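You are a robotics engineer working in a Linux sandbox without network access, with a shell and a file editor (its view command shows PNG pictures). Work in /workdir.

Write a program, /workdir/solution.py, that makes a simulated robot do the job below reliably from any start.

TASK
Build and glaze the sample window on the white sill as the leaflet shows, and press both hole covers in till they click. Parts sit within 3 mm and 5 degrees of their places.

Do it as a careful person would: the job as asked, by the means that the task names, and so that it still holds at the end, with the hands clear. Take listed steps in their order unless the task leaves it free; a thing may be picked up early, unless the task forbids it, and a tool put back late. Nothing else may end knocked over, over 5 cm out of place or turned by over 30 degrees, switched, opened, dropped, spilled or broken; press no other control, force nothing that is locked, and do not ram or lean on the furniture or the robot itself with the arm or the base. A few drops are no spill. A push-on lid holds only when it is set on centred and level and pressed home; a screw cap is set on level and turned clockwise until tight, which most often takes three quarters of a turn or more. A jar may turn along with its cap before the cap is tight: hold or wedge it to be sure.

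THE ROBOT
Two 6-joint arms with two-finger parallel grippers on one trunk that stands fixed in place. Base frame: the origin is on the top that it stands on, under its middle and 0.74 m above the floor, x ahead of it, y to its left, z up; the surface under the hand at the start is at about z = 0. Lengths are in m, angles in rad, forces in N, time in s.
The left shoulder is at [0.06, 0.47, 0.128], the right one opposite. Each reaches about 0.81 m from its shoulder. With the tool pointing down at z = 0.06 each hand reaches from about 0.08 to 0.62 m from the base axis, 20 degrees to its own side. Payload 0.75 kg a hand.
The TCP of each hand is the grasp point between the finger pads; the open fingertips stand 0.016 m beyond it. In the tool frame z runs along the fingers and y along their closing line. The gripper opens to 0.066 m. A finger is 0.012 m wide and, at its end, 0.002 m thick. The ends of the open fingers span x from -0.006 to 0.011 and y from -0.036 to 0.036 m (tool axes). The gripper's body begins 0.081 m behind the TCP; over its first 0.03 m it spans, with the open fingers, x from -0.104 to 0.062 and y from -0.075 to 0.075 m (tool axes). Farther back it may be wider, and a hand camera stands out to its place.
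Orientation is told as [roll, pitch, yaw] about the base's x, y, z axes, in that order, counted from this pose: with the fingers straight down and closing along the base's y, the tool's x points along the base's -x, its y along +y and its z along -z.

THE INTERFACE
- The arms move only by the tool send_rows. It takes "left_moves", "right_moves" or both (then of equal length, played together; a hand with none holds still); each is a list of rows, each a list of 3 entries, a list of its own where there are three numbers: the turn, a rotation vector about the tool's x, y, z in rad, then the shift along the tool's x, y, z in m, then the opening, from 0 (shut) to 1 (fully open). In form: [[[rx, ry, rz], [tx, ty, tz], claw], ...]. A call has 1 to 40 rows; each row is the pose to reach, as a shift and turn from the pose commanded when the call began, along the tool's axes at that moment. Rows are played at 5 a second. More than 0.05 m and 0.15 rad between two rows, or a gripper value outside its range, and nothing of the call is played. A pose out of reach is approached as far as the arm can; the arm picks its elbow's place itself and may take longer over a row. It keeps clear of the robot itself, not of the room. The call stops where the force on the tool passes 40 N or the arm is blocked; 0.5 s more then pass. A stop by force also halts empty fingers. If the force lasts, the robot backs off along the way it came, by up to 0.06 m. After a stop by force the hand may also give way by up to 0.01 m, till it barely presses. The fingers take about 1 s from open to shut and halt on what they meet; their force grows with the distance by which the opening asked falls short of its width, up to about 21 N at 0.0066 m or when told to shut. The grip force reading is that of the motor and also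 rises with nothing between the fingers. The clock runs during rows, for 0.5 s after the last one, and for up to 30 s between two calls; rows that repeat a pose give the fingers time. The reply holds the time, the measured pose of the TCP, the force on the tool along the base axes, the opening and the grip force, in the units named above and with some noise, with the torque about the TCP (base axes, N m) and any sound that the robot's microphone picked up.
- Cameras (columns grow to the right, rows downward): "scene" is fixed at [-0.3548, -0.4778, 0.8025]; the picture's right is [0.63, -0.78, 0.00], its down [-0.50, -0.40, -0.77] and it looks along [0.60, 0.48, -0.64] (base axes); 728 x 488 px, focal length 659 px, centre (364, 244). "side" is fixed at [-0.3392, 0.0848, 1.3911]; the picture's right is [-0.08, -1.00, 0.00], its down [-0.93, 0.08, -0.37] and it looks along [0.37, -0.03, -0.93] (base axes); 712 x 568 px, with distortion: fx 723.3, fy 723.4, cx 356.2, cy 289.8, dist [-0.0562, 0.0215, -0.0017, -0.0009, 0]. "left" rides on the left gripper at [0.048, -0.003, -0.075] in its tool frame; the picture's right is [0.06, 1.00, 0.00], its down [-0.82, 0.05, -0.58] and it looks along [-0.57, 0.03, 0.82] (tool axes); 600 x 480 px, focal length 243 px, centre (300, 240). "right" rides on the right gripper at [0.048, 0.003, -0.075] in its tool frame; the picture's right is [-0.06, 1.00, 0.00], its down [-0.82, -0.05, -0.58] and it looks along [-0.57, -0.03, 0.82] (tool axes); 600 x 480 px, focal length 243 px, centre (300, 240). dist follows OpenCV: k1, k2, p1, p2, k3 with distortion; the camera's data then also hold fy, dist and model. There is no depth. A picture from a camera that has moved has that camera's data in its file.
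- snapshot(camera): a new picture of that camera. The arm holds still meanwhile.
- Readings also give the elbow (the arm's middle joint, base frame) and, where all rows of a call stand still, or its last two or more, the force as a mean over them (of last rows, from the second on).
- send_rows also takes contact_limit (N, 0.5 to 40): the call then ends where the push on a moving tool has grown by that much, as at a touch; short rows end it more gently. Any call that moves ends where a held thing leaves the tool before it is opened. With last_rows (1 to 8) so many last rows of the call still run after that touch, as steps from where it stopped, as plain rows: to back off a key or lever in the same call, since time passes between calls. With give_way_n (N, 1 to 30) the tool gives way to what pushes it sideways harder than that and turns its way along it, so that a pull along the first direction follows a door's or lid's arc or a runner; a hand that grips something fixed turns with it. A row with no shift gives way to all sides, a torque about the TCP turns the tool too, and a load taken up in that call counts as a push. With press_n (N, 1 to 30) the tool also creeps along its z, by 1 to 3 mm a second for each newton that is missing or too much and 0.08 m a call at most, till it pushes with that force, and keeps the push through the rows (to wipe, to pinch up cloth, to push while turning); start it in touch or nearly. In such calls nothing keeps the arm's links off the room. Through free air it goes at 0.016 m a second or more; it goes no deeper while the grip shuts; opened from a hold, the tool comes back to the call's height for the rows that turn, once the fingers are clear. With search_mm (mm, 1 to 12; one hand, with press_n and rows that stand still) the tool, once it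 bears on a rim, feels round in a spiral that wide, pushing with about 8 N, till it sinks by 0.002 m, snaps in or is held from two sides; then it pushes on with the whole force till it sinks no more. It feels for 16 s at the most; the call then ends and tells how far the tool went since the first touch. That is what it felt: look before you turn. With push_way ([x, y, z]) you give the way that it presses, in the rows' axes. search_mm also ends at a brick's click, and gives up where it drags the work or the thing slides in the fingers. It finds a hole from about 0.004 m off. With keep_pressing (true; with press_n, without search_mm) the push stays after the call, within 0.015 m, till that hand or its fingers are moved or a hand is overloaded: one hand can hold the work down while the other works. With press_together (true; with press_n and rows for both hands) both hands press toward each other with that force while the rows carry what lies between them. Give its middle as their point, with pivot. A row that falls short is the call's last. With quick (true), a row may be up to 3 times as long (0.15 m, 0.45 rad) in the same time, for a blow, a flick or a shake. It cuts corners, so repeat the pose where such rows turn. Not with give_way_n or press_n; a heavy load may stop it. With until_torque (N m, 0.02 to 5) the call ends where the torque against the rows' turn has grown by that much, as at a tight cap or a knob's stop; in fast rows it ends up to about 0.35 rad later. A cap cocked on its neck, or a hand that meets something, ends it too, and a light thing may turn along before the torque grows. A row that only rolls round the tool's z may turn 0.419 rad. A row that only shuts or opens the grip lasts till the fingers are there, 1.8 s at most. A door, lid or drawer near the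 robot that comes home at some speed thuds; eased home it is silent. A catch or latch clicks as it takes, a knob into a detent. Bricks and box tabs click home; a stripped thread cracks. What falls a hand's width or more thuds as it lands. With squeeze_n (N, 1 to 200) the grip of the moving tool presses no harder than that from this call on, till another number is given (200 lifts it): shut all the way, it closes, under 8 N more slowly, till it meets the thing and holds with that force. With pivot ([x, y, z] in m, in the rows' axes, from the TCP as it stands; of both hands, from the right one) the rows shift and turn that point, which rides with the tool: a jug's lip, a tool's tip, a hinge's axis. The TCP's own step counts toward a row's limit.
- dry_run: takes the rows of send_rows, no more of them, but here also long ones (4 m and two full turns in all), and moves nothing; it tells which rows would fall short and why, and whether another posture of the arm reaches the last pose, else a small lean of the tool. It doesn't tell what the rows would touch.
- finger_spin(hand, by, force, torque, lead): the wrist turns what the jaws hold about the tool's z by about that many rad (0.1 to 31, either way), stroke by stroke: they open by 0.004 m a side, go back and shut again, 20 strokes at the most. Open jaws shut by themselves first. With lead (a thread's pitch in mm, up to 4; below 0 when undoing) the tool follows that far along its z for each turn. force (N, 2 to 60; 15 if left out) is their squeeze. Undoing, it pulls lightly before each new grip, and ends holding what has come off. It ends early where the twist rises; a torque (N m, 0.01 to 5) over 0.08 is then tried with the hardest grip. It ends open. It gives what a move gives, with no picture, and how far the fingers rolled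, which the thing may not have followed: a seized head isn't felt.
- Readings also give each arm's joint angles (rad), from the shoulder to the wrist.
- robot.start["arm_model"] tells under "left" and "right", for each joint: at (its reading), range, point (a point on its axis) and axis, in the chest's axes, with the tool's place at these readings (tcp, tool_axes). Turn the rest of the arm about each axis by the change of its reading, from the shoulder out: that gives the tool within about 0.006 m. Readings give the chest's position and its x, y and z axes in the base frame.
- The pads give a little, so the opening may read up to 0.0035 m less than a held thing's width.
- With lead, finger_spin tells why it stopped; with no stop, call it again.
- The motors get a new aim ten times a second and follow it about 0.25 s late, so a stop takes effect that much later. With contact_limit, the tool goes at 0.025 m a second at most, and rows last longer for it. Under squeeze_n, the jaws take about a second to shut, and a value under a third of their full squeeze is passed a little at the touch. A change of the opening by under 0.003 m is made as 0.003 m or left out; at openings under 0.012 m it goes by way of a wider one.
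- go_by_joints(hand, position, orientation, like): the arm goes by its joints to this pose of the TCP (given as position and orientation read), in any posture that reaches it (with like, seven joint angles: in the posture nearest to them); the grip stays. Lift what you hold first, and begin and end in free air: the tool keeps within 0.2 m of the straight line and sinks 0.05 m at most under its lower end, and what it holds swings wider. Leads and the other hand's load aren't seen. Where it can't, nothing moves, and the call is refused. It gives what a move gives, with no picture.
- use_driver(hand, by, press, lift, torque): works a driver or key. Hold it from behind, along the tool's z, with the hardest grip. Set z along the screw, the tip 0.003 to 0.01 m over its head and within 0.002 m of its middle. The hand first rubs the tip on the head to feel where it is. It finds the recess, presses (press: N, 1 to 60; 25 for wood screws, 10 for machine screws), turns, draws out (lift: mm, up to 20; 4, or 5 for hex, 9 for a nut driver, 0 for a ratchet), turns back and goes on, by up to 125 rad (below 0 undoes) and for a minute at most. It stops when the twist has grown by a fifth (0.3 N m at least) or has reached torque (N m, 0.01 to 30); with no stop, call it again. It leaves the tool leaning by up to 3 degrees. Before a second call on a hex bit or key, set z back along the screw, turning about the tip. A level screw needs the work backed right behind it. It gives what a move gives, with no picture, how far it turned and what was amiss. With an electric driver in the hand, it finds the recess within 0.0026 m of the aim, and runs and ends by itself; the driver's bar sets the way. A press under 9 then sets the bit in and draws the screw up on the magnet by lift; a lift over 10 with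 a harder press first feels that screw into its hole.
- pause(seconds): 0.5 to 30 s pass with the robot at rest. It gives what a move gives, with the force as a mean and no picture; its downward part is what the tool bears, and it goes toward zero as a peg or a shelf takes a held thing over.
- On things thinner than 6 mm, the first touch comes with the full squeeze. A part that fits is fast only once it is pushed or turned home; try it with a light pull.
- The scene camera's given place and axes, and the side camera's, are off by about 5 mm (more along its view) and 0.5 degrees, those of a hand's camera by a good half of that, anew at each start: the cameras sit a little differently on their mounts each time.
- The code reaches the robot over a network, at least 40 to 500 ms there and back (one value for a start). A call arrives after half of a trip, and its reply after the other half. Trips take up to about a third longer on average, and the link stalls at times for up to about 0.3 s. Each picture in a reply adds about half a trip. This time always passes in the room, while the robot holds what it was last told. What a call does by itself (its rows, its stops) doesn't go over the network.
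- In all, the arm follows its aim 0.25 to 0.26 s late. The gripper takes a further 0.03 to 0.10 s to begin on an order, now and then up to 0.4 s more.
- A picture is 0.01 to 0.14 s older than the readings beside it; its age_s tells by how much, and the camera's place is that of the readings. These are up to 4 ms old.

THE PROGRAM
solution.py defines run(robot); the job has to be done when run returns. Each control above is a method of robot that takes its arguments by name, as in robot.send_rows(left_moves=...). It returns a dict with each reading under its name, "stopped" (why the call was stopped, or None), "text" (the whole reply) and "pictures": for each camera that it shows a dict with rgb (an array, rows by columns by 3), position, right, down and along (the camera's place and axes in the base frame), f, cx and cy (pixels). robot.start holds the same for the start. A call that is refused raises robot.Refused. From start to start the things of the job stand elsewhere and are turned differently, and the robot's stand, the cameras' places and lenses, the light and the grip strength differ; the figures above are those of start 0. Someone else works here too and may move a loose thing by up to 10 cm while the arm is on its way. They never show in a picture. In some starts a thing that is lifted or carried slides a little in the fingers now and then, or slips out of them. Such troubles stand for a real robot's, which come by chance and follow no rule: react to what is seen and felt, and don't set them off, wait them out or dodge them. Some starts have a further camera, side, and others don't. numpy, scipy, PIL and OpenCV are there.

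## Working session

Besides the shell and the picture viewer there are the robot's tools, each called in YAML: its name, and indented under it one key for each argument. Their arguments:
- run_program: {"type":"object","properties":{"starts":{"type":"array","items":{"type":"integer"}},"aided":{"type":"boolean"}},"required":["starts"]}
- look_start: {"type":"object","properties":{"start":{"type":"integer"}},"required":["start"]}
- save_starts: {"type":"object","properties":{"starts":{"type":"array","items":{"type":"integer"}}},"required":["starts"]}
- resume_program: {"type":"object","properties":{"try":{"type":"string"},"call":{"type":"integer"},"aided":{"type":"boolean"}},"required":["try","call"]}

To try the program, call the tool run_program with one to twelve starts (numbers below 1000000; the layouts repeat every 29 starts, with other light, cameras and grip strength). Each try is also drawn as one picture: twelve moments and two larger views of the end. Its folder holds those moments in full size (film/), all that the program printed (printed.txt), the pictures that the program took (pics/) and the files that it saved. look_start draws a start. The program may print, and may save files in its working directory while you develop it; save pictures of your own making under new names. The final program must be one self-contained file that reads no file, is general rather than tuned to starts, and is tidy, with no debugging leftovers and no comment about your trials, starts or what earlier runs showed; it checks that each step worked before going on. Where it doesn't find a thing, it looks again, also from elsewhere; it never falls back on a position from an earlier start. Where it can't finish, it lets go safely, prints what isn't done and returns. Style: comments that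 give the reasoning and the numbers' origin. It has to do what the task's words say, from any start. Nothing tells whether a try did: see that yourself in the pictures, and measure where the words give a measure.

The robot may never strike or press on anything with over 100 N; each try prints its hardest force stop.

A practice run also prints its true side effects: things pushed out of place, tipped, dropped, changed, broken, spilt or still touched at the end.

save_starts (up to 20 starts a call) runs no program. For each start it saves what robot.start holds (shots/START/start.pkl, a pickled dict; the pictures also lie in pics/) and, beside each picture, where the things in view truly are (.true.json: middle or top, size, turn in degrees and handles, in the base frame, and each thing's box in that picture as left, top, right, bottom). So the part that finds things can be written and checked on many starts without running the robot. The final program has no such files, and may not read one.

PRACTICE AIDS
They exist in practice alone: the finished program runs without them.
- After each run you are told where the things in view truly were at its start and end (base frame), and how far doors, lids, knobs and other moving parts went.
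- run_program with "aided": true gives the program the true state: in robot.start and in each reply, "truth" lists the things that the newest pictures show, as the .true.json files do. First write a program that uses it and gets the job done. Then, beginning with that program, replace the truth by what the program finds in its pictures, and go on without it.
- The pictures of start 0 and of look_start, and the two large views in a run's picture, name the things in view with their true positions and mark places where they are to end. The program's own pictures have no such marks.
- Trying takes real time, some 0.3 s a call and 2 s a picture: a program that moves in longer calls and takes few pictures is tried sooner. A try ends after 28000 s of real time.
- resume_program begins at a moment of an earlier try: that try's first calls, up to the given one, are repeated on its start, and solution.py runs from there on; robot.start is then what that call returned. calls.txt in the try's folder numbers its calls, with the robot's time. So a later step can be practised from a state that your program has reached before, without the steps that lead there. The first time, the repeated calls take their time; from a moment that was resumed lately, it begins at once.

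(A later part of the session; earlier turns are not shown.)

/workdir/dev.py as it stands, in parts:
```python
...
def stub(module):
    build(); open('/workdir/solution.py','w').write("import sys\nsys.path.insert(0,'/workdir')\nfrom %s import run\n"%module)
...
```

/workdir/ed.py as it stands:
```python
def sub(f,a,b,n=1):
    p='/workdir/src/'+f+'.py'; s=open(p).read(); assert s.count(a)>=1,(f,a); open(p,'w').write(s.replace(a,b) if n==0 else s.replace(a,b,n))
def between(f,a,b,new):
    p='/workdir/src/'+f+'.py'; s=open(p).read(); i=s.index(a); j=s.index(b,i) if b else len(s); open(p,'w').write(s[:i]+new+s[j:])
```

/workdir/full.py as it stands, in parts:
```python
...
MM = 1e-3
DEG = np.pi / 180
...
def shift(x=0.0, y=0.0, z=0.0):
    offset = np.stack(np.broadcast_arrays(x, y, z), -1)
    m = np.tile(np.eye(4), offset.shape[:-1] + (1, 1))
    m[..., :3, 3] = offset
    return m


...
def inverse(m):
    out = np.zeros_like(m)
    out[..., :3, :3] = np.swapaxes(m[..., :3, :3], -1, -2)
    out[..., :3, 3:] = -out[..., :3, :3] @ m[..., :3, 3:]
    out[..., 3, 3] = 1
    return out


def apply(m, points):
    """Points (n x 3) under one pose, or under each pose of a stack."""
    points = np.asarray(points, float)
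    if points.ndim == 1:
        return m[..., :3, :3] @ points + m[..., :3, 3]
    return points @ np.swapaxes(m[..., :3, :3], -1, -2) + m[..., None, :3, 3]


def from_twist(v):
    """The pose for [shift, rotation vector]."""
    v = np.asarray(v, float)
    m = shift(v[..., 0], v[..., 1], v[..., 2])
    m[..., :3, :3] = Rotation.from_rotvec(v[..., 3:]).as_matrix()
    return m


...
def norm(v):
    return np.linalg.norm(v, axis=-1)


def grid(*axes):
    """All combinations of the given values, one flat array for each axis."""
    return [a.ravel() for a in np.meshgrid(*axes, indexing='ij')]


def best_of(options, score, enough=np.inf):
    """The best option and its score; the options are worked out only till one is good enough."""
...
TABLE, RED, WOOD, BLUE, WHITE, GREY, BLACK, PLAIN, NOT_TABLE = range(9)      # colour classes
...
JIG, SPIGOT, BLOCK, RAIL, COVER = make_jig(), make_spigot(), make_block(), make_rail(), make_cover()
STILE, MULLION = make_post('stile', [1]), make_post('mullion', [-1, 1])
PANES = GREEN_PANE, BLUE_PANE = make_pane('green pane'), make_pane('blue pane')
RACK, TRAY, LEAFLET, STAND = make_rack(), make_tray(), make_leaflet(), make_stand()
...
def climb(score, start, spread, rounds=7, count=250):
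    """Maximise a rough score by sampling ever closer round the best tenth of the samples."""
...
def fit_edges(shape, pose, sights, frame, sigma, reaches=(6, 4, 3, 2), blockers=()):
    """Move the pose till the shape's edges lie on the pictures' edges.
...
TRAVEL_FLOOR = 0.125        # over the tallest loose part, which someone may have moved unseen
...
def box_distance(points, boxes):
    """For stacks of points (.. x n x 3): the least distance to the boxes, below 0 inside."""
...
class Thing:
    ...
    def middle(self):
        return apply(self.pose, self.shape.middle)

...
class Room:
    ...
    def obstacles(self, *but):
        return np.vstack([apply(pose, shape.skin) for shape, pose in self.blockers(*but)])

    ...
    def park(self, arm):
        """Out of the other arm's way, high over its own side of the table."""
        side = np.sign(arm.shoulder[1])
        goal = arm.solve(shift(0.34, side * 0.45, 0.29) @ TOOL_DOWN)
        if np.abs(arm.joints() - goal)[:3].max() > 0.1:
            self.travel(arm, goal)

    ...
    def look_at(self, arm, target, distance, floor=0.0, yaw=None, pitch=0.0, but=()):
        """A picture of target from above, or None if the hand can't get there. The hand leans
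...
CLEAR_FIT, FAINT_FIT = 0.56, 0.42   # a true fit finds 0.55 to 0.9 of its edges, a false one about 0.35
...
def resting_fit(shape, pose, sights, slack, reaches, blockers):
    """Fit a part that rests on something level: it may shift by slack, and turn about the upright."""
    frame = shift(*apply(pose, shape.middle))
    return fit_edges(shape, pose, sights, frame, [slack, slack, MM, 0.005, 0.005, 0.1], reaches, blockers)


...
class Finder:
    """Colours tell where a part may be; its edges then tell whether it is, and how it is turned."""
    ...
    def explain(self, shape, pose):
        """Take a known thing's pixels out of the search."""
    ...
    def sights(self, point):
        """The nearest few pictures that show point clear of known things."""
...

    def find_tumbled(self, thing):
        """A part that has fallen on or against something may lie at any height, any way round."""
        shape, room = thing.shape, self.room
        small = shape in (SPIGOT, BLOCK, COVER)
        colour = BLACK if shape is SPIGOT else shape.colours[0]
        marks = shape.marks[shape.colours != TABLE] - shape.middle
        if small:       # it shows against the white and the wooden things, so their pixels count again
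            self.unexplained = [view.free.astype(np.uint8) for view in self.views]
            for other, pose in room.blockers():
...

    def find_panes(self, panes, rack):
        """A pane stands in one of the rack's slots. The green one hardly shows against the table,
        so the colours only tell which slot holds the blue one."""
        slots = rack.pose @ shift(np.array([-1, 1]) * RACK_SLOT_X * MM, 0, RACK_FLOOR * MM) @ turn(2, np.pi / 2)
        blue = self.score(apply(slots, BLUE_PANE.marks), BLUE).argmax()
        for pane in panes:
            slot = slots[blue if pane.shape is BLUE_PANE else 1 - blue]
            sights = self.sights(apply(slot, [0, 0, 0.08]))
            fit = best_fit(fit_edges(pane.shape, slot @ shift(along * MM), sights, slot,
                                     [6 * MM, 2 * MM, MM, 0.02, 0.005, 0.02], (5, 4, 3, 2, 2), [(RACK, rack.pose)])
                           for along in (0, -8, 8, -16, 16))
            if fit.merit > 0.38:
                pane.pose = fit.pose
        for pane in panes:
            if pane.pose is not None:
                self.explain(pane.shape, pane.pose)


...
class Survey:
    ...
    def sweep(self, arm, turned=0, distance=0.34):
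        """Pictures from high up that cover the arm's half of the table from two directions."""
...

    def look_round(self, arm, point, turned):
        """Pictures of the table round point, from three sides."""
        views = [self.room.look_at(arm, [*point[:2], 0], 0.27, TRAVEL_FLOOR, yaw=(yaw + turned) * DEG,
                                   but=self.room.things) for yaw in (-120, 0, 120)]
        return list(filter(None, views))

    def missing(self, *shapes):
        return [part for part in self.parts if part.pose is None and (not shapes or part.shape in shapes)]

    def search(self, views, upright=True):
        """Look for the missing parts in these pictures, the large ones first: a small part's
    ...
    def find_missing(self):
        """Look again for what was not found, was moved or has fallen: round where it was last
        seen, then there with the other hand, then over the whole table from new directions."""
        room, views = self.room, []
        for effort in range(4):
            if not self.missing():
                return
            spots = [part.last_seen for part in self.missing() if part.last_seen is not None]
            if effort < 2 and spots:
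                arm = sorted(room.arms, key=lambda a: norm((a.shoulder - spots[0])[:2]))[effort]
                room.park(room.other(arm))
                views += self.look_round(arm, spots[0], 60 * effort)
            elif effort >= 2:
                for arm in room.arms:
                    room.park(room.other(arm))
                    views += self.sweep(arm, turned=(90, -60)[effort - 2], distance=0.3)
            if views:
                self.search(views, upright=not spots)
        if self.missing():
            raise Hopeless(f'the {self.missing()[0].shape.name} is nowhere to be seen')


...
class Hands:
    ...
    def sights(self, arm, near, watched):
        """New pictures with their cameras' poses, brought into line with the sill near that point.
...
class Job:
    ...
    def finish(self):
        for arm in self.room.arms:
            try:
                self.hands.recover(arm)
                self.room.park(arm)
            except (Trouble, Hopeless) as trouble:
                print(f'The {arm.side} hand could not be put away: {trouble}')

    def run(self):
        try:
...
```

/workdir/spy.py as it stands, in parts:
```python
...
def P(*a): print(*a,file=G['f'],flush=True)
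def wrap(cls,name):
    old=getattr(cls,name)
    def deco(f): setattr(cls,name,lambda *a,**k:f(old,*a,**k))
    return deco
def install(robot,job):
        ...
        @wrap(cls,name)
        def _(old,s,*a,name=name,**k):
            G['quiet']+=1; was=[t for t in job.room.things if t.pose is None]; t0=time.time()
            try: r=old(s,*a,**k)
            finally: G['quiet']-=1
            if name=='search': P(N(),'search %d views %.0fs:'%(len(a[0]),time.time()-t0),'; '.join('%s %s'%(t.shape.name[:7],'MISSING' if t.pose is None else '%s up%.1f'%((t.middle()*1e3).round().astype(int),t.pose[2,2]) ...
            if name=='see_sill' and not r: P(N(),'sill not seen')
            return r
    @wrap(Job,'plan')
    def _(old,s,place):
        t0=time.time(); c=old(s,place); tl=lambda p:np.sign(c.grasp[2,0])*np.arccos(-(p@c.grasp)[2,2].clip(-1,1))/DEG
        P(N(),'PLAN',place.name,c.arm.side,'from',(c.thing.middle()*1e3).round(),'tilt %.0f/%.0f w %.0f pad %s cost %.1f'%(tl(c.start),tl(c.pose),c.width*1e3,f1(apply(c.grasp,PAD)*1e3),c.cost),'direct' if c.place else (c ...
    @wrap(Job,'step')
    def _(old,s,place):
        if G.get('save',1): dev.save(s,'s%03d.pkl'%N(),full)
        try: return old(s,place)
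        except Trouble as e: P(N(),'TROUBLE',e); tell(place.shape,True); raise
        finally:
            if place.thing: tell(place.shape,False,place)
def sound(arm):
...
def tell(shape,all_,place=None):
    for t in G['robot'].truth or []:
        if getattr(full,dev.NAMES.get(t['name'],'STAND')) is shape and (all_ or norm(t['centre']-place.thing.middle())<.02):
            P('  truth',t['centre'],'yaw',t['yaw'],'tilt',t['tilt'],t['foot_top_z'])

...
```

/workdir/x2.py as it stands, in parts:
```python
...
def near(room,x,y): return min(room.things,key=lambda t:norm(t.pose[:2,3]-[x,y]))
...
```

View /workdir/v/a.png

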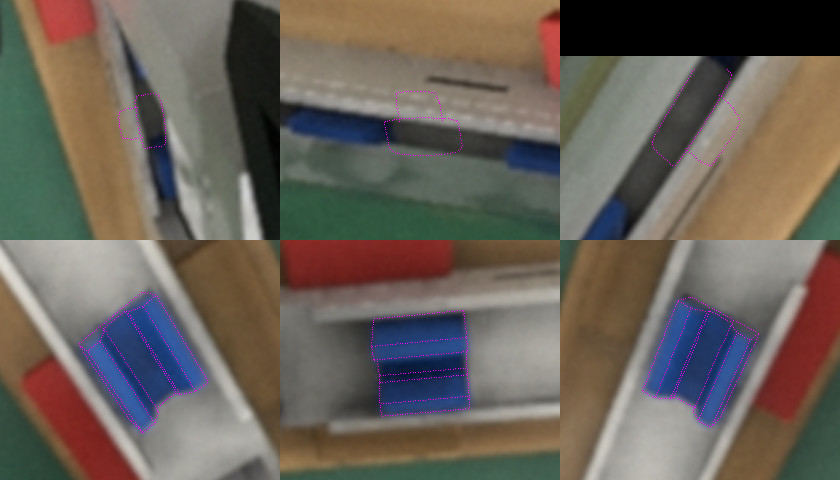

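```bash
cd /workdir && python - <<'E'
from ed import *
between('65_find',"    def find_tumbled(self","    def find_panes(self",'''    def tumbled_fits(self, shape, near, colour):
        """Fits of a part that lies on or against something known, at any height and any way round."""
        marks, blockers = shape.marks[shape.colours != TABLE] - shape.middle, self.room.blockers()
        radius, thickness = norm(shape.high - shape.middle), (shape.high - shape.low).min()
        step, star = thickness / 3, np.vstack([np.eye(3), -np.eye(3)])
        around = np.arange(-0.21, 0.21, step)
        cells = np.stack(grid(around + near[0], around + near[1], np.arange(0.008, 0.2, step)), 1)
        cells = cells[cKDTree(self.room.obstacles()).query(cells, distance_upper_bound=radius + step)[0] < 1]
        for other, pose in blockers:
            cells = cells[box_distance(apply(inverse(pose), cells)[:, None], other.bulk) > -2 * MM]
        # The part's colour within its thickness, but not beyond its length as a shadow would have it.
        blobs = (self.score(cells[:, None] + 0.3 * thickness * star, colour)
                 - 0.5 * self.score(cells[:, None] + 1.3 * radius * star, colour))
        cells, turns = cells[np.argsort(-blobs)[:120]], Rotation.random(300, random_state=0).as_rotvec()
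        tries = np.c_[np.repeat(cells, len(turns), 0), np.tile(turns, (len(cells), 1))]

        def score(some):
            return self.score(apply(from_twist(some), marks), colour)

        scores = np.concatenate([score(some) for some in np.array_split(tries, 36)])
        for _ in range(200 if len(tries) else 0):
            first = tries[scores.argmax()]
            scores[(norm(tries[:, :3] - first[:3]) < thickness) & (tries[:, 3] == first[3])] = -1
            best, merit = climb(score, first, [step / 2] * 3 + [0.1] * 3, rounds=3, count=60)
            if merit > 0.1:
                yield fit_edges(shape, from_twist(best) @ shift(*-shape.middle), self.sights(best[:3]),
                                shift(*best[:3]), [4 * MM] * 3 + [0.2] * 3, (9, 7, 5, 3, 2, 2), blockers)

    def find_fallen(self, thing):
        """Give a lost part its pose, if it fits clearly better off the table's level than it did on it."""
        shape, flat, least = thing.shape, thing.pose, 0
        if flat is not None:
            fit = resting_fit(shape, flat, self.sights(thing.middle()), MM, (3, 2), self.room.blockers(thing))
            if fit.merit > 0.7:
                return
            least = 1.2 * fit.gain
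        # A dark or blue part shows against the white and the wooden things, so their pixels count again.
        thing.pose, self.unexplained = None, [view.free.astype(np.uint8) for view in self.views]
        for other, pose in self.room.blockers():
            if shape in (STILE, MULLION, RAIL) or other in (STAND, SPIGOT, BLOCK, COVER, BLUE_PANE):
                self.explain(other, pose)
        fits = self.tumbled_fits(shape, thing.last_seen, {SPIGOT: BLACK, RAIL: PLAIN}.get(shape, shape.colours[0]))
        fit, gain = best_of(fits, lambda some: some.gain)
        thing.pose = fit.pose if gain > least and fit.merit > CLEAR_FIT else flat

''')
between('70_survey',"    def look_round(self","    def missing(",'''    def look_round(self, arm, point, turned):
        """Pictures from three sides of what lies under point, and of the table there."""
        below = self.room.obstacles()
        top = below[(norm(below[:, :2] - point[:2]) < 0.03) & (below[:, 2] < point[2] + 0.01), 2].max(initial=0)
        views = [self.room.look_at(arm, [*point[:2], z], 0.27 - z / 2, TRAVEL_FLOOR, yaw=(yaw + turned) * DEG,
                                   but=self.room.things)
                 for z in ([top, 0] if top > 0.08 else [0]) for yaw in (-120, 0, 120)]
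        return list(filter(None, views))

''')
between('70_survey',"            spots = [part.last_seen","        if self.missing():\n            raise",'''            lost = [part for part in self.missing() if part.last_seen is not None]
            if effort < 2 and lost:
                arm = sorted(room.arms, key=lambda a: norm((a.shoulder - lost[0].last_seen)[:2]))[effort]
                room.park(room.other(arm))
                views += self.look_round(arm, lost[0].last_seen, 60 * effort)
            elif effort >= 2:
                for arm in room.arms:
                    room.park(room.other(arm))
                    views += self.sweep(arm, turned=(90, -60)[effort - 2], distance=0.3)
            if views:
                self.search(views, upright=not lost)
                for part in lost:
                    if part.shape not in PANES:
                        Finder(room, views).find_fallen(part)
''')
sub('95_job',"        except (Trouble, Hopeless) as trouble:\n            print(f'Stopped: {trouble}')\n        finally:\n            self.finish()","        except Exception as trouble:    # whatever it is, the hands must still be put away\n            print(f'Stopped: {trouble!r}')\n        self.finish()")
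s=open('/workdir/spy.py').read()
s=s.replace("    @wrap(Job,'plan')","""    @wrap(Finder,'find_fallen')
    def _(old,s,t):
        G['quiet']+=1; t0=time.time(); was=t.pose
        try: old(s,t)
        finally: G['quiet']-=1
        P(N(),'fallen %.0fs'%(time.time()-t0),'same' if t.pose is was else '%s tilt %.0f'%((t.middle()*1e3).round(),np.arccos(t.pose[2,2])/DEG)); tell(t.shape,True)
    @wrap(Job,'plan')""")
s=s.replace("        try: return old(s,place)\n        except Trouble as e: P(N(),'TROUBLE',e); tell(place.shape,True); raise","        try: return old(s,place)\n        except Trouble as e: P(N(),'TROUBLE',e); tell(place.shape,True); raise\n        except Exception as e:\n            import traceback; P(N(),'TROUBLE!',repr(e),'' if isinstance(e,Hopeless) else traceback.format_exc()); raise")
s=s.replace("and (all_ or norm(t['centre']-place.thing.middle())<.02):","and ((t['tilt']>1 if all_ else norm(t['centre']-place.thing.middle())<.02)):")
open('/workdir/spy.py','w').write(s)
E
echo null > from.json; python -c "import dev; dev.stub('y1')"
```

```text
(no output)
```

run_program:
  starts: [0,2,5,8,10,13,14,15]
  aided: true

```text
start 0: the program ran to its end; ended at 870 s after 544 calls; force stops 0; side effects: none; picture: runs/028_start0/film.png
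truly, at the start (base frame, m): frame spigot middle [0.417, 0.017, 0.023], turned -64.0 degrees; white window stile middle [0.268, -0.239, 0.052], turned -155.0 degrees; frame spigot middle [0.034, 0.094, 0.023], turned 165.0 degrees; white window mullion middle [0.334, -0.336, 0.052], turned 20.0 degrees; frame spigot middle [0.357, -0.102, 0.023], turned -64.0 degrees; white window stile middle [0.355, -0.404, 0.052], turned -111.0 degrees; blue setting block middle [0.085, 0.094, 0.009], turned 15.0 degrees; blue setting block middle [0.122, 0.264, 0.009], turned -21.0 degrees; blue setting block middle [0.186, 0.384, 0.009], turned 89.0 degrees; blue setting block middle [0.369, 0.104, 0.009], turned -86.0 degrees; green tinted pane middle [0.321, 0.415, 0.055], turned -90.0 degrees; blue tinted pane middle [0.381, 0.415, 0.055], turned -90.0 degrees; white head rail middle [0.164, 0.041, 0.019], turned -92.0 degrees; black hole cover middle [0.502, -0.301, 0.008], turned 136.0 degrees; black hole cover middle [0.271, -0.403, 0.008], turned 27.0 degrees; leaflet middle [0.566, 0.071, 0.133], turned -90.0 degrees
truly, at the end (base frame, m): frame spigot middle [0.291, 0.07, 0.043], turned 91.0 degrees; white window stile middle [0.291, 0.244, 0.092], turned -90.0 degrees; frame spigot middle [0.291, 0.248, 0.043], turned 90.0 degrees; white window mullion middle [0.291, 0.07, 0.092], turned -89.0 degrees; frame spigot middle [0.291, -0.108, 0.043], turned 90.0 degrees; white window stile middle [0.292, -0.104, 0.092], turned 90.0 degrees; blue setting block middle [0.291, -0.056, 0.044], turned 90.0 degrees; blue setting block middle [0.291, 0.121, 0.044], turned -90.0 degrees; blue setting block middle [0.292, 0.195, 0.044], turned -90.0 degrees; blue setting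 block middle [0.291, 0.017, 0.044], turned -90.0 degrees; green tinted pane middle [0.292, 0.158, 0.092], turned -90.0 degrees; blue tinted pane middle [0.292, -0.019, 0.092], turned 90.0 degrees; white head rail middle [0.292, 0.07, 0.148], turned -90.0 degrees; black hole cover middle [0.291, 0.248, 0.167], turned -159.0 degrees; black hole cover middle [0.292, -0.108, 0.167], turned 88.0 degrees
blue pane: stopped in row 5 (left hand): the held thing left the tool; the commanded pose is now the measured one
The window is built and both covers have clicked.

start 2: the program ran to its end; ended at 766 s after 513 calls; force stops 0; side effects: none; picture: runs/028_start2/film.png
truly, at the start (base frame, m): frame spigot middle [0.332, -0.378, 0.023], turned 0.0 degrees; white window stile middle [0.254, -0.316, 0.052], turned 171.0 degrees; frame spigot middle [0.401, -0.427, 0.023], turned -91.0 degrees; white window mullion middle [0.333, -0.465, 0.052], turned 160.0 degrees; frame spigot middle [0.079, -0.217, 0.023], turned -49.0 degrees; white window stile middle [0.399, -0.326, 0.052], turned -8.0 degrees; blue setting block middle [0.079, 0.234, 0.009], turned 170.0 degrees; blue setting block middle [0.208, 0.221, 0.009], turned 152.0 degrees; blue setting block middle [0.368, 0.193, 0.009], turned 37.0 degrees; blue setting block middle [0.577, 0.282, 0.009], turned 134.0 degrees; green tinted pane middle [0.321, 0.315, 0.055], turned -90.0 degrees; blue tinted pane middle [0.381, 0.315, 0.055], turned -90.0 degrees; white head rail middle [0.17, -0.049, 0.019], turned -92.0 degrees; black hole cover middle [0.238, -0.39, 0.008], turned -17.0 degrees; black hole cover middle [0.06, -0.132, 0.008], turned -62.0 degrees; leaflet middle [0.572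, 0.003, 0.133], turned -90.0 degrees
truly, at the end (base frame, m): frame spigot middle [0.291, -0.03, 0.043], turned 90.0 degrees; white window stile middle [0.292, 0.143, 0.092], turned -90.0 degrees; frame spigot middle [0.291, -0.208, 0.043], turned 90.0 degrees; white window mullion middle [0.291, -0.031, 0.092], turned -90.0 degrees; frame spigot middle [0.291, 0.148, 0.043], turned 90.0 degrees; white window stile middle [0.291, -0.204, 0.092], turned 90.0 degrees; blue setting block middle [0.291, 0.021, 0.044], turned 90.0 degrees; blue setting block middle [0.291, -0.082, 0.044], turned 90.0 degrees; blue setting block middle [0.291, -0.156, 0.044], turned -90.0 degrees; blue setting block middle [0.292, 0.096, 0.044], turned -90.0 degrees; green tinted pane middle [0.292, 0.059, 0.092], turned -90.0 degrees; blue tinted pane middle [0.292, -0.119, 0.092], turned 90.0 degrees; white head rail middle [0.292, -0.03, 0.148], turned -90.0 degrees; black hole cover middle [0.292, -0.208, 0.167], turned 128.0 degrees; black hole cover middle [0.291, 0.148, 0.167], turned 54.0 degrees
setting block 1: the setting block is not where it was
green pane: the green pane does not sit right
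The window is built and both covers have clicked.

start 5: the program ran to its end; ended at 282 s after 211 calls; force stops 0; side effects: sw block1 is still touched; picture: runs/028_start5/film.png
truly, at the start (base frame, m): frame spigot middle [0.28, -0.116, 0.023], turned -44.0 degrees; white window stile middle [0.301, -0.341, 0.052], turned -5.0 degrees; frame spigot middle [0.125, -0.221, 0.023], turned -159.0 degrees; white window mullion middle [0.125, -0.321, 0.052], turned -80.0 degrees; frame spigot middle [0.425, -0.079, 0.023], turned -130.0 degrees; white window stile middle [0.429, -0.366, 0.052], turned 23.0 degrees; blue setting block middle [0.055, 0.283, 0.009], turned 139.0 degrees; blue setting block middle [0.549, 0.275, 0.009], turned -95.0 degrees; blue setting block middle [0.429, 0.108, 0.009], turned -31.0 degrees; blue setting block middle [0.268, -0.012, 0.009], turned -41.0 degrees; green tinted pane middle [0.371, 0.315, 0.055], turned -90.0 degrees; blue tinted pane middle [0.431, 0.315, 0.055], turned -90.0 degrees; white head rail middle [0.197, 0.046, 0.019], turned -87.0 degrees; black hole cover middle [0.539, -0.327, 0.008], turned -151.0 degrees; black hole cover middle [0.361, -0.334, 0.008], turned -104.0 degrees; leaflet middle [0.617, -0.012, 0.133], turned -91.0 degrees
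truly, at the end (base frame, m): frame spigot middle [0.341, -0.03, 0.043], turned 90.0 degrees; white window stile middle [0.301, -0.341, 0.052], turned -5.0 degrees; frame spigot middle [0.341, -0.208, 0.043], turned -90.0 degrees; white window mullion middle [0.125, -0.321, 0.052], turned -80.0 degrees; frame spigot middle [0.341, 0.148, 0.043], turned 90.0 degrees; white window stile middle [0.429, -0.366, 0.052], turned 23.0 degrees; blue setting block middle [0.337, 0.096, 0.059], turned -89.0 degrees; blue setting block middle [0.549, 0.275, 0.009], turned -95.0 degrees; blue setting block middle [0.429, 0.108, 0.009], turned -31.0 degrees; blue setting block middle [0.268, -0.012, 0.009], turned -41.0 degrees; green tinted pane middle [0.371, 0.315, 0.055], turned -90.0 degrees; blue tinted pane middle [0.431, 0.315, 0.055], turned -90.0 degrees; white head rail middle [0.197, 0.046, 0.019], turned -87.0 degrees; black hole cover middle [0.539, -0.327, 0.008], turned -151.0 degrees; black hole cover middle [0.361, -0.334, 0.008], turned -104.0 degrees; leaflet middle [0.617, -0.012, 0.133], turned -91.0 degrees
setting block 1: out of reach
Stopped: Hopeless('there is no room to set the setting block down')
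The left hand could not be put away: there is no room to set the setting block down
Not done: setting block 1, setting block 2, setting block 3, setting block 4, left stile, right stile, mullion, green pane, blue pane, head rail, left hole cover, right hole cover

start 8: the program ran to its end; ended at 1155 s after 694 calls; force stops 4, the hardest at 44 N; side effects: none; picture: runs/028_start8/film.png
truly, at the start (base frame, m): frame spigot middle [0.227, -0.142, 0.023], turned 26.0 degrees; white window stile middle [0.297, -0.302, 0.052], turned 37.0 degrees; frame spigot middle [0.428, 0.019, 0.023], turned 170.0 degrees; white window mullion middle [0.419, -0.327, 0.052], turned 122.0 degrees; frame spigot middle [0.356, -0.262, 0.023], turned -148.0 degrees; white window stile middle [0.454, -0.21, 0.052], turned -1.0 degrees; blue setting block middle [0.237, 0.121, 0.009], turned 37.0 degrees; blue setting block middle [0.195, 0.336, 0.009], turned 11.0 degrees; blue setting block middle [0.253, -0.012, 0.009], turned -60.0 degrees; blue setting block middle [0.457, 0.16, 0.009], turned -116.0 degrees; green tinted pane middle [0.371, 0.365, 0.055], turned -90.0 degrees; blue tinted pane middle [0.431, 0.365, 0.055], turned -90.0 degrees; white head rail middle [0.128, -0.135, 0.019], turned 93.0 degrees; black hole cover middle [0.414, -0.403, 0.008], turned 158.0 degrees; black hole cover middle [0.363, -0.352, 0.008], turned -62.0 degrees; leaflet middle [0.615, 0.02, 0.133], turned -90.0 degrees
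truly, at the end (base frame, m): frame spigot middle [0.341, 0.02, 0.043], turned -90.0 degrees; white window stile middle [0.341, -0.155, 0.092], turned 90.0 degrees; frame spigot middle [0.341, 0.198, 0.043], turned 90.0 degrees; white window mullion middle [0.341, 0.019, 0.092], turned -90.0 degrees; frame spigot middle [0.341, -0.158, 0.043], turned -90.0 degrees; white window stile middle [0.342, 0.193, 0.092], turned -90.0 degrees; blue setting block middle [0.341, -0.032, 0.044], turned 90.0 degrees; blue setting block middle [0.341, 0.146, 0.044], turned -90.0 degrees; blue setting block middle [0.341, -0.106, 0.044], turned -90.0 degrees; blue setting block middle [0.341, 0.071, 0.044], turned 89.0 degrees; green tinted pane middle [0.341, 0.109, 0.092], turned -90.0 degrees; blue tinted pane middle [0.341, -0.071, 0.092], turned 90.0 degrees; white head rail middle [0.341, 0.019, 0.148], turned 90.0 degrees; black hole cover middle [0.342, -0.159, 0.167], turned -107.0 degrees; black hole cover middle [0.341, 0.197, 0.167], turned 57.0 degrees
left stile: stopped in row 7 (left hand): the held thing left the tool; the commanded pose is now the measured one
green pane: stopped in row 11 (left hand): the force on the tool passed its limit at 44 N (the readings are from after the stop); the commanded pose is now the measured one
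green pane: stopped in row 4 (left hand): the force on the tool passed its limit at 40 N (the readings are from after the stop); the commanded pose is now the measured one
green pane: stopped in row 4 (left hand): the force on the tool passed its limit at 40 N (the readings are from after the stop); the commanded pose is now the measured one
green pane: stopped in row 4 (left hand): the force on the tool passed its limit at 40 N (the readings are from after the stop); the commanded pose is now the measured one
green pane: out of reach
blue pane: out of reach
The window is built and both covers have clicked.

start 10: the program ran to its end; ended at 725 s after 473 calls; force stops 0; side effects: none; picture: runs/028_start10/film.png
truly, at the start (base frame, m): frame spigot middle [0.132, -0.189, 0.023], turned -40.0 degrees; white window stile middle [0.541, -0.372, 0.052], turned 158.0 degrees; frame spigot middle [0.169, -0.132, 0.023], turned 154.0 degrees; white window mullion middle [0.4, -0.558, 0.052], turned 27.0 degrees; frame spigot middle [0.349, -0.335, 0.023], turned 53.0 degrees; white window stile middle [0.525, -0.244, 0.052], turned -46.0 degrees; blue setting block middle [0.23, 0.113, 0.009], turned 5.0 degrees; blue setting block middle [0.427, 0.125, 0.009], turned -76.0 degrees; blue setting block middle [0.174, 0.06, 0.009], turned 79.0 degrees; blue setting block middle [0.232, 0.335, 0.009], turned -6.0 degrees; green tinted pane middle [0.371, 0.315, 0.055], turned -90.0 degrees; blue tinted pane middle [0.431, 0.315, 0.055], turned -90.0 degrees; white head rail middle [0.251, -0.167, 0.019], turned 101.0 degrees; black hole cover middle [0.127, -0.061, 0.008], turned 16.0 degrees; black hole cover middle [0.218, -0.47, 0.008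], turned 64.0 degrees; leaflet middle [0.579, 0.047, 0.133], turned -93.0 degrees
truly, at the end (base frame, m): frame spigot middle [0.341, -0.03, 0.043], turned -90.0 degrees; white window stile middle [0.342, -0.204, 0.092], turned 90.0 degrees; frame spigot middle [0.341, 0.148, 0.043], turned 91.0 degrees; white window mullion middle [0.342, -0.03, 0.092], turned -90.0 degrees; frame spigot middle [0.341, -0.208, 0.043], turned -90.0 degrees; white window stile middle [0.342, 0.143, 0.092], turned -90.0 degrees; blue setting block middle [0.341, -0.082, 0.044], turned 90.0 degrees; blue setting block middle [0.342, 0.021, 0.044], turned -90.0 degrees; blue setting block middle [0.341, -0.157, 0.044], turned 90.0 degrees; blue setting block middle [0.342, 0.096, 0.044], turned 90.0 degrees; green tinted pane middle [0.342, 0.058, 0.092], turned -90.0 degrees; blue tinted pane middle [0.342, -0.121, 0.092], turned -90.0 degrees; white head rail middle [0.341, -0.031, 0.148], turned -90.0 degrees; black hole cover middle [0.342, 0.147, 0.167], turned -104.0 degrees; black hole cover middle [0.341, -0.209, 0.167], turned 74.0 degrees
The window is built and both covers have clicked.

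start 13: the program ran to its end; ended at 902 s after 611 calls; force stops 0; side effects: none; picture: runs/028_start13/film.png
truly, at the start (base frame, m): frame spigot middle [0.414, -0.418, 0.023], turned -180.0 degrees; white window stile middle [0.409, -0.351, 0.052], turned -121.0 degrees; frame spigot middle [0.316, -0.477, 0.023], turned -92.0 degrees; white window mullion middle [0.462, -0.147, 0.052], turned -175.0 degrees; frame spigot middle [0.132, -0.239, 0.023], turned -126.0 degrees; white window stile middle [0.212, -0.478, 0.052], turned 75.0 degrees; blue setting block middle [0.465, 0.061, 0.009], turned -36.0 degrees; blue setting block middle [0.463, 0.236, 0.009], turned -86.0 degrees; blue setting block middle [0.489, 0.287, 0.009], turned 171.0 degrees; blue setting block middle [0.217, 0.251, 0.009], turned -176.0 degrees; green tinted pane middle [0.371, 0.365, 0.055], turned -90.0 degrees; blue tinted pane middle [0.431, 0.365, 0.055], turned -90.0 degrees; white head rail middle [0.171, 0.006, 0.019], turned 79.0 degrees; black hole cover middle [0.451, -0.088, 0.008], turned -93.0 degrees; black hole cover middle [0.136, -0.338, 0.008], turned 101.0 degrees; leaflet middle [0.612, 0.004, 0.133], turned -91.0 degrees
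truly, at the end (base frame, m): frame spigot middle [0.341, 0.02, 0.043], turned 90.0 degrees; white window stile middle [0.341, 0.194, 0.092], turned -90.0 degrees; frame spigot middle [0.341, -0.158, 0.043], turned 90.0 degrees; white window mullion middle [0.341, 0.02, 0.092], turned -90.0 degrees; frame spigot middle [0.341, 0.198, 0.043], turned 90.0 degrees; white window stile middle [0.342, -0.154, 0.092], turned 90.0 degrees; blue setting block middle [0.341, -0.107, 0.044], turned -90.0 degrees; blue setting block middle [0.341, -0.032, 0.044], turned 90.0 degrees; blue setting block middle [0.341, 0.145, 0.044], turned 90.0 degrees; blue setting block middle [0.341, 0.072, 0.044], turned -90.0 degrees; green tinted pane middle [0.341, 0.109, 0.092], turned -90.0 degrees; blue tinted pane middle [0.342, -0.07, 0.092], turned 90.0 degrees; white head rail middle [0.342, 0.021, 0.148], turned -90.0 degrees; black hole cover middle [0.341, 0.199, 0.167], turned -51.0 degrees; black hole cover middle [0.342, -0.157, 0.167], turned 102.0 degrees
right hole cover: the hole cover is not where it was
The window is built and both covers have clicked.

start 14: the program ran to its end; ended at 788 s after 538 calls; force stops 0; side effects: none; picture: runs/028_start14/film.png
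truly, at the start (base frame, m): frame spigot middle [0.28, -0.163, 0.023], turned 84.0 degrees; white window stile middle [0.473, -0.339, 0.052], turned -132.0 degrees; frame spigot middle [0.476, -0.188, 0.023], turned -5.0 degrees; white window mullion middle [0.044, -0.281, 0.052], turned -132.0 degrees; frame spigot middle [0.362, -0.381, 0.023], turned 147.0 degrees; white window stile middle [0.428, -0.184, 0.052], turned -120.0 degrees; blue setting block middle [0.259, 0.339, 0.009], turned 83.0 degrees; blue setting block middle [0.102, 0.203, 0.009], turned 179.0 degrees; blue setting block middle [0.459, 0.194, 0.009], turned -132.0 degrees; blue setting block middle [0.164, 0.124, 0.009], turned -27.0 degrees; green tinted pane middle [0.371, 0.365, 0.055], turned -90.0 degrees; blue tinted pane middle [0.431, 0.365, 0.055], turned -90.0 degrees; white head rail middle [0.236, 0.084, 0.019], turned -84.0 degrees; black hole cover middle [0.437, -0.011, 0.008], turned 30.0 degrees; black hole cover middle [0.257, -0.4, 0.008], turned 86.0 degrees; leaflet middle [0.611, -0.001, 0.133], turned -90.0 degrees
truly, at the end (base frame, m): frame spigot middle [0.341, 0.198, 0.043], turned 90.0 degrees; white window stile middle [0.341, -0.154, 0.092], turned 90.0 degrees; frame spigot middle [0.341, 0.02, 0.043], turned -90.0 degrees; white window mullion middle [0.341, 0.02, 0.092], turned 90.0 degrees; frame spigot middle [0.341, -0.158, 0.043], turned 90.0 degrees; white window stile middle [0.341, 0.194, 0.092], turned -90.0 degrees; blue setting block middle [0.341, 0.146, 0.044], turned -90.0 degrees; blue setting block middle [0.341, 0.071, 0.044], turned -90.0 degrees; blue setting block middle [0.341, -0.032, 0.044], turned -90.0 degrees; blue setting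 block middle [0.341, -0.107, 0.044], turned 90.0 degrees; green tinted pane middle [0.342, 0.11, 0.092], turned -90.0 degrees; blue tinted pane middle [0.341, -0.069, 0.092], turned 90.0 degrees; white head rail middle [0.341, 0.02, 0.148], turned -90.0 degrees; black hole cover middle [0.341, 0.198, 0.167], turned -139.0 degrees; black hole cover middle [0.341, -0.158, 0.167], turned 148.0 degrees
setting block 1: the setting block is not where it was
left hole cover: the left hole cover does not sit right
The window is built and both covers have clicked.

start 15: the program ran to its end; ended at 735 s after 546 calls; force stops 0; side effects: none; picture: runs/028_start15/film.png
truly, at the start (base frame, m): frame spigot middle [0.456, -0.217, 0.023], turned -176.0 degrees; white window stile middle [0.418, 0.08, 0.052], turned -116.0 degrees; frame spigot middle [0.399, -0.331, 0.023], turned -17.0 degrees; white window mullion middle [0.019, -0.249, 0.052], turned 0.0 degrees; frame spigot middle [0.147, -0.342, 0.023], turned 99.0 degrees; white window stile middle [0.286, -0.32, 0.052], turned 46.0 degrees; blue setting block middle [0.423, 0.236, 0.009], turned -124.0 degrees; blue setting block middle [0.263, 0.013, 0.009], turned -126.0 degrees; blue setting block middle [0.245, 0.198, 0.009], turned 143.0 degrees; blue setting block middle [0.234, 0.366, 0.009], turned -50.0 degrees; green tinted pane middle [0.371, 0.365, 0.055], turned -90.0 degrees; blue tinted pane middle [0.431, 0.365, 0.055], turned -90.0 degrees; white head rail middle [0.126, 0.094, 0.019], turned -79.0 degrees; black hole cover middle [0.414, -0.109, 0.008], turned 90.0 degrees; black hole cover middle [0.465, -0.304, 0.008], turned 19.0 degrees; leaflet middle [0.564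, 0.054, 0.133], turned -90.0 degrees
truly, at the end (base frame, m): frame spigot middle [0.341, 0.198, 0.043], turned -89.0 degrees; white window stile middle [0.341, 0.194, 0.092], turned -89.0 degrees; frame spigot middle [0.341, 0.02, 0.043], turned -90.0 degrees; white window mullion middle [0.341, 0.02, 0.092], turned 90.0 degrees; frame spigot middle [0.341, -0.158, 0.043], turned -90.0 degrees; white window stile middle [0.341, -0.154, 0.092], turned 90.0 degrees; blue setting block middle [0.342, 0.071, 0.044], turned -90.0 degrees; blue setting block middle [0.341, -0.107, 0.044], turned -90.0 degrees; blue setting block middle [0.341, -0.032, 0.044], turned 90.0 degrees; blue setting block middle [0.342, 0.145, 0.044], turned 90.0 degrees; green tinted pane middle [0.342, 0.109, 0.092], turned -90.0 degrees; blue tinted pane middle [0.342, -0.071, 0.092], turned -90.0 degrees; white head rail middle [0.342, 0.02, 0.148], turned -90.0 degrees; black hole cover middle [0.342, 0.198, 0.167], turned 130.0 degrees; black hole cover middle [0.341, -0.158, 0.167], turned 118.0 degrees
The window is built and both covers have clicked.
```

```bash
cd /workdir && cat > sp.sh <<'E'
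#!/bin/bash
# sp.sh RUN START FROM TO [width]
awk -v a=$3 -v b=$4 '{ if ($1+0>0) n=$1+0 } n>=a && n<=b' /workdir/runs/$(printf %03d $1)_start$2/spy.txt | sed -E 's/window ([0-9.]+)\/[0-9]+ /w\1/g; s/; the commanded.*//; s/ rot \[[^]]*\]//' | cut -c1-${5:-200}
E
chmod +x sp.sh; ./sp.sh 28 5 175 215; echo; ./sp.sh 28 8 395 520 | grep -v "dz.*Fz -\?[0-9]  $" | head -60
```

```text
  175 l dz -6.8 miss [-1.2 -0.9 -0.2] Fz 4  
  176 held w0.84[-0.2 0.5 -0.1] settin 0.80/100 [0.0 -0.0 -0.1 -0.0 0.1 0.1] slid [0.1 -0.1 0.1] AT [-0.9 -1.1 18.3 -0.2 0.2 -0.1] TRUE [-2 -1 16] t0
  177 l dz -8.3 miss [-0.5 -0.7 0.4] Fz 4  
  178 l dz -12.4 miss [-0.4 -0.8 6.2] Fz 17  
  179 held w0.83[-0.0 0.1 0.3] settin 0.79/97 [-0.1 -0.1 0.2 -0.0 -0.3 0.1] slid [-0.1 0.2 -0.3] AT [-0.3 -0.5 3.6 -0.1 -0.3 0.1] TRUE [-2  0  4] t0
  180 l dz -8.6 miss [-0.3 -0.5 8.6] Fz 19  
  181 held w0.84[0.1 0.5 0.1] settin 0.82/102 [-0.0 -0.1 0.0 -0.0 0.0 0.1] slid [-0.0 0.0 0.0] AT [-0.4 -0.9 3.8 -0.4 0.2 0.4] TRUE [-2  0  4] t0
  182 l dz 21.2 miss [-0.5 0.4 0.1] Fz -5  
  183 held w0.86[-0.1 0.2 0.2] settin 0.81/101 [0.1 -0.0 -0.2 -0.0 0.2 0.1] slid [0.1 -0.1 0.2] AT [-0.8 -0.2 25.1 -0.4 0.4 0.6] TRUE [-2  0 25] t0
  184 l dz -7.1 miss [0.5 -0.9 -0.2] Fz 2  
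  185 held w0.87[-0.0 0.3 0.3] settin 0.84/104 [0.1 -0.0 -0.2 -0.0 0.1 0.1] slid [0.1 -0.1 0.1] AT [2.1 -1.1 17.8 -0.3 0.0 -0.3] TRUE [ 1 -1 17] t0
  186 l dz -7.8 miss [-0.0 0.3 0.3] Fz 5  
  187 l dz -12.3 miss [0.3 -0.7 6.1] Fz 16  
  188 held w0.83[-0.2 0.3 0.2] settin 0.91/99 [0.2 -0.0 1.0 -0.0 -5.6 0.0] slid [0.1 1.0 -5.6] AT [3.4 -0.8 4.0 -0.2 -5.9 0.3] TRUE [1 0 4] t6
  189 l dz -9.0 miss [1.8 -0.9 9.8] Fz 11  
  190 held w0.88[-0.0 0.4 0.3] settin 0.84/105 [0.1 -0.1 -0.2 0.0 -0.3 -0.0] slid [0.1 -0.2 -0.3] AT [3.4 -1.1 4.9 -0.5 -0.9 0.7] TRUE [ 2 -1  5] t1
  191 l dz 20.1 miss [0.5 0.8 -1.7] Fz -7  
  192 held w0.88[-0.0 0.1 0.5] settin 0.87/108 [0.1 0.1 -0.2 -0.0 0.2 -0.0] slid [0.1 -0.2 0.2] AT [3.8 0.0 23.3 -0.3 -0.6 0.8] TRUE [ 2  1 24] t1
  193 l dz -5.3 miss [-1.4 -1.0 0.9] Fz 4  
  194 held w0.86[0.1 0.3 0.2] settin 0.84/103 [-0.0 0.0 0.0 -0.0 0.2 0.0] slid [-0.0 0.0 0.2] AT [-3.4 -1.2 19.2 -0.1 0.3 -0.2] TRUE [-5 -1 19] t0
  195 l dz -9.2 miss [-1.3 -1.1 0.7] Fz 5  
  196 l dz -12.7 miss [0.3 -1.1 6.6] Fz 17  
  197 held w0.86[0.1 0.2 0.1] settin 0.80/98 [-0.5 -0.0 0.4 0.0 1.9 -0.0] slid [-0.6 0.3 1.9] AT [-1.5 -1.0 4.0 -0.2 1.9 0.1] TRUE [-3 -1  4] t4
  198 l dz -9.0 miss [0.7 -1.4 9.7] Fz 6  
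  199 held w0.85[0.1 0.3 0.4] settin 0.82/101 [0.0 -0.0 -0.1 0.0 0.9 -0.1] slid [0.1 -0.1 0.9] AT [-1.3 -1.5 4.4 -0.8 0.5 0.4] TRUE [-3 -1  5] t1
  200 l dz 20.6 miss [0.3 0.4 -0.1] Fz -7  
  201 held w0.87[-0.1 0.4 0.2] settin 0.83/102 [0.1 0.0 -0.3 0.0 0.4 -0.1] slid [0.1 -0.3 0.4] AT [-1.0 -1.1 25.3 -0.8 0.8 0.3] TRUE [-3 -1 25] t1
  202 l dz -7.3 miss [0.4 -1.1 0.8] Fz 0  
  203 held w0.88[-0.1 0.3 0.3] settin 0.83/103 [0.1 0.0 -0.2 0.0 0.2 -0.1] slid [0.1 -0.2 0.2] AT [3.7 -1.1 19.0 -0.1 0.4 0.0] TRUE [ 3 -1 19] t0
  204 l dz -9.0 miss [1.7 -0.3 3.0] Fz 10  
  205 l dz -15.0 miss [-0.5 -1.1 5.8] Fz 15  
  206 held w0.86[0.1 0.4 0.4] settin 0.83/103 [2.0 -0.0 0.1 0.1 -4.2 -0.2] slid [2.0 0.5 -26.2] AT [6.3 -1.3 8.2 -0.5 -26.2 0.5] TRUE [ 1 -1  8] t28
  207 l dz -13.2 miss [-0.9 -1.5 9.0] Fz 11  
  208 held w0.87[0.2 0.2 0.4] settin 0.67/72 [1.1 -0.0 3.3 -0.0 -4.0 -0.4] slid [3.4 -2.0 -26.0] AT [6.4 -1.3 11.2 -0.5 -25.6 0.6] TRUE [ 1 -1  8] t27
  209 l dz 13.7 miss [0.1 -0.4 0.1] Fz -5  
  210 held w0.90[0.4 0.1 0.4] settin 0.81/90 [0.0 -0.0 1.8 0.0 -0.2 -0.4] slid [-1.0 1.4 -0.2] AT [6.3 -1.7 23.4 -0.4 -25.7 0.8] TRUE [ 1 -2 22] t27
  211 l dz -5.4 miss [0.3 -0.3 -2.6] Fz 1  out of reach
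211 TROUBLE out of reach
  truth [0.343, 0.094, 0.066] yaw -89.0 tilt 27 [0.053, 0.079]
211 TROUBLE! Hopeless('there is no room to set the setting block down') 

  397 held w0.87[0.7 -0.1 -1.6] w0.75[-1.0 0.2 -0.8] green  0.68/278 [0.4 0.2 -1.2 -0.8 -1.6 -0.5] slid [0.7 -1.0 -1.6] AT [-1.1 0.9 97.0 1.1 -0.1 0.1] TRUE [ 0  5 92] t8
  400 held w0.83[0.7 0.4 -0.6] w0.79[-0.5 -0.2 -1.0] green  0.58/234 [0.1 0.1 -1.3 -0.6 -1.1 -0.2] slid [0.4 -1.2 -1.1] AT [-2.0 -1.3 98.5 -0.0 -1.0 -0.8] TRUE [-2  4 93] t7
  403 held w0.89[1.1 0.3 -1.4] w0.81[0.1 -0.4 -1.2] green  0.69/281 [0.6 0.1 -0.4 -0.7 -0.5 -0.3] slid [0.7 -0.2 -0.5] AT [-2.7 -0.9 119.6 0.4 -0.9 -0.5] TRUE [ -1   3 114] t7
  406 held w0.90[0.9 0.1 -1.6] w0.80[0.2 -0.3 -1.2] green  0.76/311 [-0.4 -0.1 -1.6 -0.8 0.3 -0.6] slid [-0.0 -1.7 0.3] AT [-0.8 -0.8 119.3 -0.5 -0.3 0.2] TRUE [  0   4 110] t6
  410 held w0.88[0.6 0.2 -0.7] w0.80[0.0 -0.4 -1.2] green  0.74/312 [-0.4 0.0 0.5 -0.8 -3.6 -0.5] slid [-0.5 0.4 -3.6] AT [-0.7 -0.4 95.9 3.3 -0.3 -0.6] TRUE [ 0  2 89] t10
  413 held w0.88[0.6 0.3 -0.6] w0.81[0.1 -0.4 -1.2] green  0.75/312 [-1.8 0.1 0.1 -0.8 -3.1 -0.5] slid [-1.8 -0.5 -3.1] AT [-0.7 1.6 96.6 2.6 -0.8 -0.6] TRUE [ 0  2 90] t9
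  416 held w0.85[0.9 0.0 -0.8] w0.80[0.1 -0.3 -1.1] green  0.64/269 [0.1 0.1 0.2 -0.5 -0.4 -0.1] slid [0.0 0.3 -0.4] AT [-1.6 2.1 121.2 3.1 -0.9 -0.9] TRUE [ -1   2 115] t9
  419 held w0.89[0.8 0.2 -0.6] w0.81[0.0 -0.2 -1.4] green  0.70/294 [0.2 0.1 0.9 -0.7 -1.5 -0.2] slid [-0.1 0.9 -1.5] AT [0.2 6.2 112.7 1.8 0.0 -0.0] TRUE [  1   7 107] t6
  423 held w0.86[0.7 0.7 0.5] w0.78[-1.1 0.2 -1.0] green  0.60/239 [-0.8 -0.3 -0.7 0.0 -1.7 -0.2] slid [-0.4 -0.9 -1.7] AT [0.0 1.5 96.5 0.5 -1.0 -0.1] TRUE [ 0  4 91] t9
  424 l dz -80.5 miss [1.8 -11.3 42.3] Fz -5  stopped in row 11 (left hand): the force on the tool passed its limit at 44 N (the readings are from after the stop)
424 TROUBLE stopped in row 11 (left hand): the force on the tool passed its limit at 44 N (the readings are from after the stop)
  truth [0.341, 0.113, 0.183] yaw -90.0 tilt 9 [0.123, 0.242]
  425 l to [214. 129. 103.]  
  426 held green  0.64/208 [0.0 -0.2 -0.3 -0.6 -0.0 -0.5] slid [0.1 -0.2 -0.0]
  427 l dz -20.9 miss [6.6 -10.6 18.2] Fz 25  
  428 l dz -28.2 miss [8.9 -14.0 23.9] Fz 1  stopped in row 4 (left hand): the force on the tool passed its limit at 40 N (the readings are from after the stop)
428 TROUBLE stopped in row 4 (left hand): the force on the tool passed its limit at 40 N (the readings are from after the stop)
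  truth [0.217, 0.126, 0.086] yaw -90.0 tilt 38 [0.001, 0.171]
  429 l to [211. 128.  98.]  
  430 held green  0.64/209 [-0.0 0.2 0.4 -0.5 -0.1 -0.5] slid [-0.2 0.4 -0.1]
  431 l dz -15.6 miss [2.1 -6.9 14.5] Fz 28  
  432 l dz -24.5 miss [4.5 -13.3 23.7] Fz -3  stopped in row 4 (left hand): the force on the tool passed its limit at 40 N (the readings are from after the stop)
432 TROUBLE stopped in row 4 (left hand): the force on the tool passed its limit at 40 N (the readings are from after the stop)
  truth [0.214, 0.124, 0.082] yaw -90.0 tilt 32 [0.0, 0.163]
  433 l to [210. 128.  98.]  
  434 held green  0.64/211 [0.0 0.2 0.1 -0.5 -0.1 -0.5] slid [-0.0 0.1 -0.1]
  435 l dz -15.4 miss [2.1 -6.9 14.2] Fz 28  
  436 l dz -24.2 miss [4.2 -12.0 23.6] Fz -2  stopped in row 4 (left hand): the force on the tool passed its limit at 40 N (the readings are from after the stop)
436 TROUBLE stopped in row 4 (left hand): the force on the tool passed its limit at 40 N (the readings are from after the stop)
  truth [0.213, 0.125, 0.081] yaw -90.0 tilt 32 [0.0, 0.163]
  438 l to [261. 156. 185.]  out of reach
438 TROUBLE out of reach
  truth [0.213, 0.125, 0.081] yaw -90.0 tilt 32 [0.0, 0.163]
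  439 l to [201. 150. 101.]  
  440 held green  0.66/218 [-0.0 0.2 1.5 -0.5 0.4 -0.6] slid [-0.6 1.3 0.4]
  441 l dz -17.1 miss [-0.8 0.7 -1.5] Fz 10  
  443 l dz -7.6 miss [0.8 -2.9 5.8] Fz 20  
  445 grip 20.4 -> 20.5 moved [-0.5 -0.1 -0.3] 
  447 _loose green  0.85/218 [1.5 0.1 -1.2 -0.0 -0.2 -0.6] 
447 PLAN green pane left from [211. 150.  48.] tilt 0/0 w 6 pad [0.0 0.0 62.0] cost 0.0 direct (0s, t=659)
  448 r to [ 342. -453.  295.]  
  449 l to [212. 149. 120.]  
  450 _loose green  0.81/139 [0.2 -3.1 0.2 -0.1 0.0 0.1] 
  454 _loose green  0.82/317 [-0.6 2.1 1.7 -0.2 0.5 -0.3] 
  456 grip 0.0 -> 5.4 moved [0.6 0.5 -0.1] 
  458 l to [334. 115. 248.]  
  459 r to [220.  44. 193.]  
  461 held w0.89[0.5 0.8 -1.4] w0.82[-0.5 -1.7 -1.1] green  0.81/397 [1.0 -0.1 1.2 0.3 -0.1 -0.1] slid [1.0 1.2 -0.1] AT [-4.2 7.6 136.0 -0.3 -0.2 -0.7] TRUE [ -4   8 136] t0
  464 held w0.85[0.4 0.6 -1.5] w0.82[-0.5 -1.6 -0.8] green  0.80/347 [-0.1 0.0 -0.0 0.1 -0.0 -0.2] slid [-0.1 -0.0 -0.0] AT [1.4 0.1 114.6 0.0 -0.2 0.5] TRUE [  2   0 114] t0
  468 held w0.86[0.8 1.0 -1.0] w0.81[-0.5 -1.7 -1.1] green  0.82/356 [0.4 0.0 -0.5 -0.0 -0.0 -0.1] slid [0.4 -0.5 -0.0] AT [0.5 -2.1 100.8 -0.7 -0.8 -0.2] TRUE [  1  -2 100] t1
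  471 held w0.84[0.2 0.1 0.0] w0.81[-0.2 -1.7 -1.3] green  0.82/359 [-0.7 0.0 -1.6 -0.1 -3.2 -0.0] slid [-0.7 -1.6 -3.2] AT [2.1 -5.9 96.2 -4.2 0.0 0.3] TRUE [ 2 -3 95] t5
  472 l dz 25.1 miss [0.6 -0.4 0.2] Fz -10  
  474 held w0.86[0.8 0.6 -0.7] w0.81[-0.2 -1.7 -1.3] green  0.83/363 [0.3 0.2 0.9 -0.1 -1.3 0.2] slid [0.3 0.9 -1.3] AT [2.2 -7.9 121.4 -5.3 -0.1 -0.1] TRUE [  3  -4 121] t5
  477 held w0.85[0.7 0.2 0.0] w0.82[-0.2 -1.7 -1.2] green  0.81/359 [-0.6 0.1 -0.4 -0.1 0.1 0.2] slid [-0.6 -0.4 0.1] AT [-1.1 -0.5 113.6 -0.1 0.4 -0.0] TRUE [  0  -1 113] t0
  481 held w0.84[0.7 0.3 0.5] w0.81[-0.3 -1.8 -1.0] green  0.82/350 [0.1 0.1 -0.3 -0.2 0.2 0.1] slid [0.1 -0.3 0.2] AT [-0.3 0.1 94.4 0.6 -0.2 0.4] TRUE [ 0 -1 94] t1
  484 held w0.79[0.7 0.2 0.7] w0.82[-0.0 -1.9 -1.1] green  0.84/315 [-0.3 0.1 -0.1 -0.1 -0.5 0.2] slid [-0.3 -0.1 -0.5] AT [0.7 -2.4 16.0 -0.6 -0.0 -0.1] TRUE [ 1 -2 15] t0
  487 held w0.76[0.8 0.1 0.8] w0.82[-0.2 -2.2 -1.0] green  0.77/231 [0.0 0.0 -0.4 0.0 -0.4 0.3] slid [0.1 -0.4 -0.4] AT [0.9 -3.0 0.7 -0.5 -0.1 -0.0] TRUE [ 1 -3  0] t0
  489 grip 18.4 -> 18.6 moved [1.0 -0.3 3.1] 
  492 seated w0.75[0.8 -0.1 0.3] w0.76[0.3 -1.1 -1.2] green  0.67/174 [-0.3 -0.0 0.4 -0.3 -0.4 0.1] 
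  truth [0.341, 0.108, 0.092] yaw -90.0 tilt 0 [0.043, 0.141]
```

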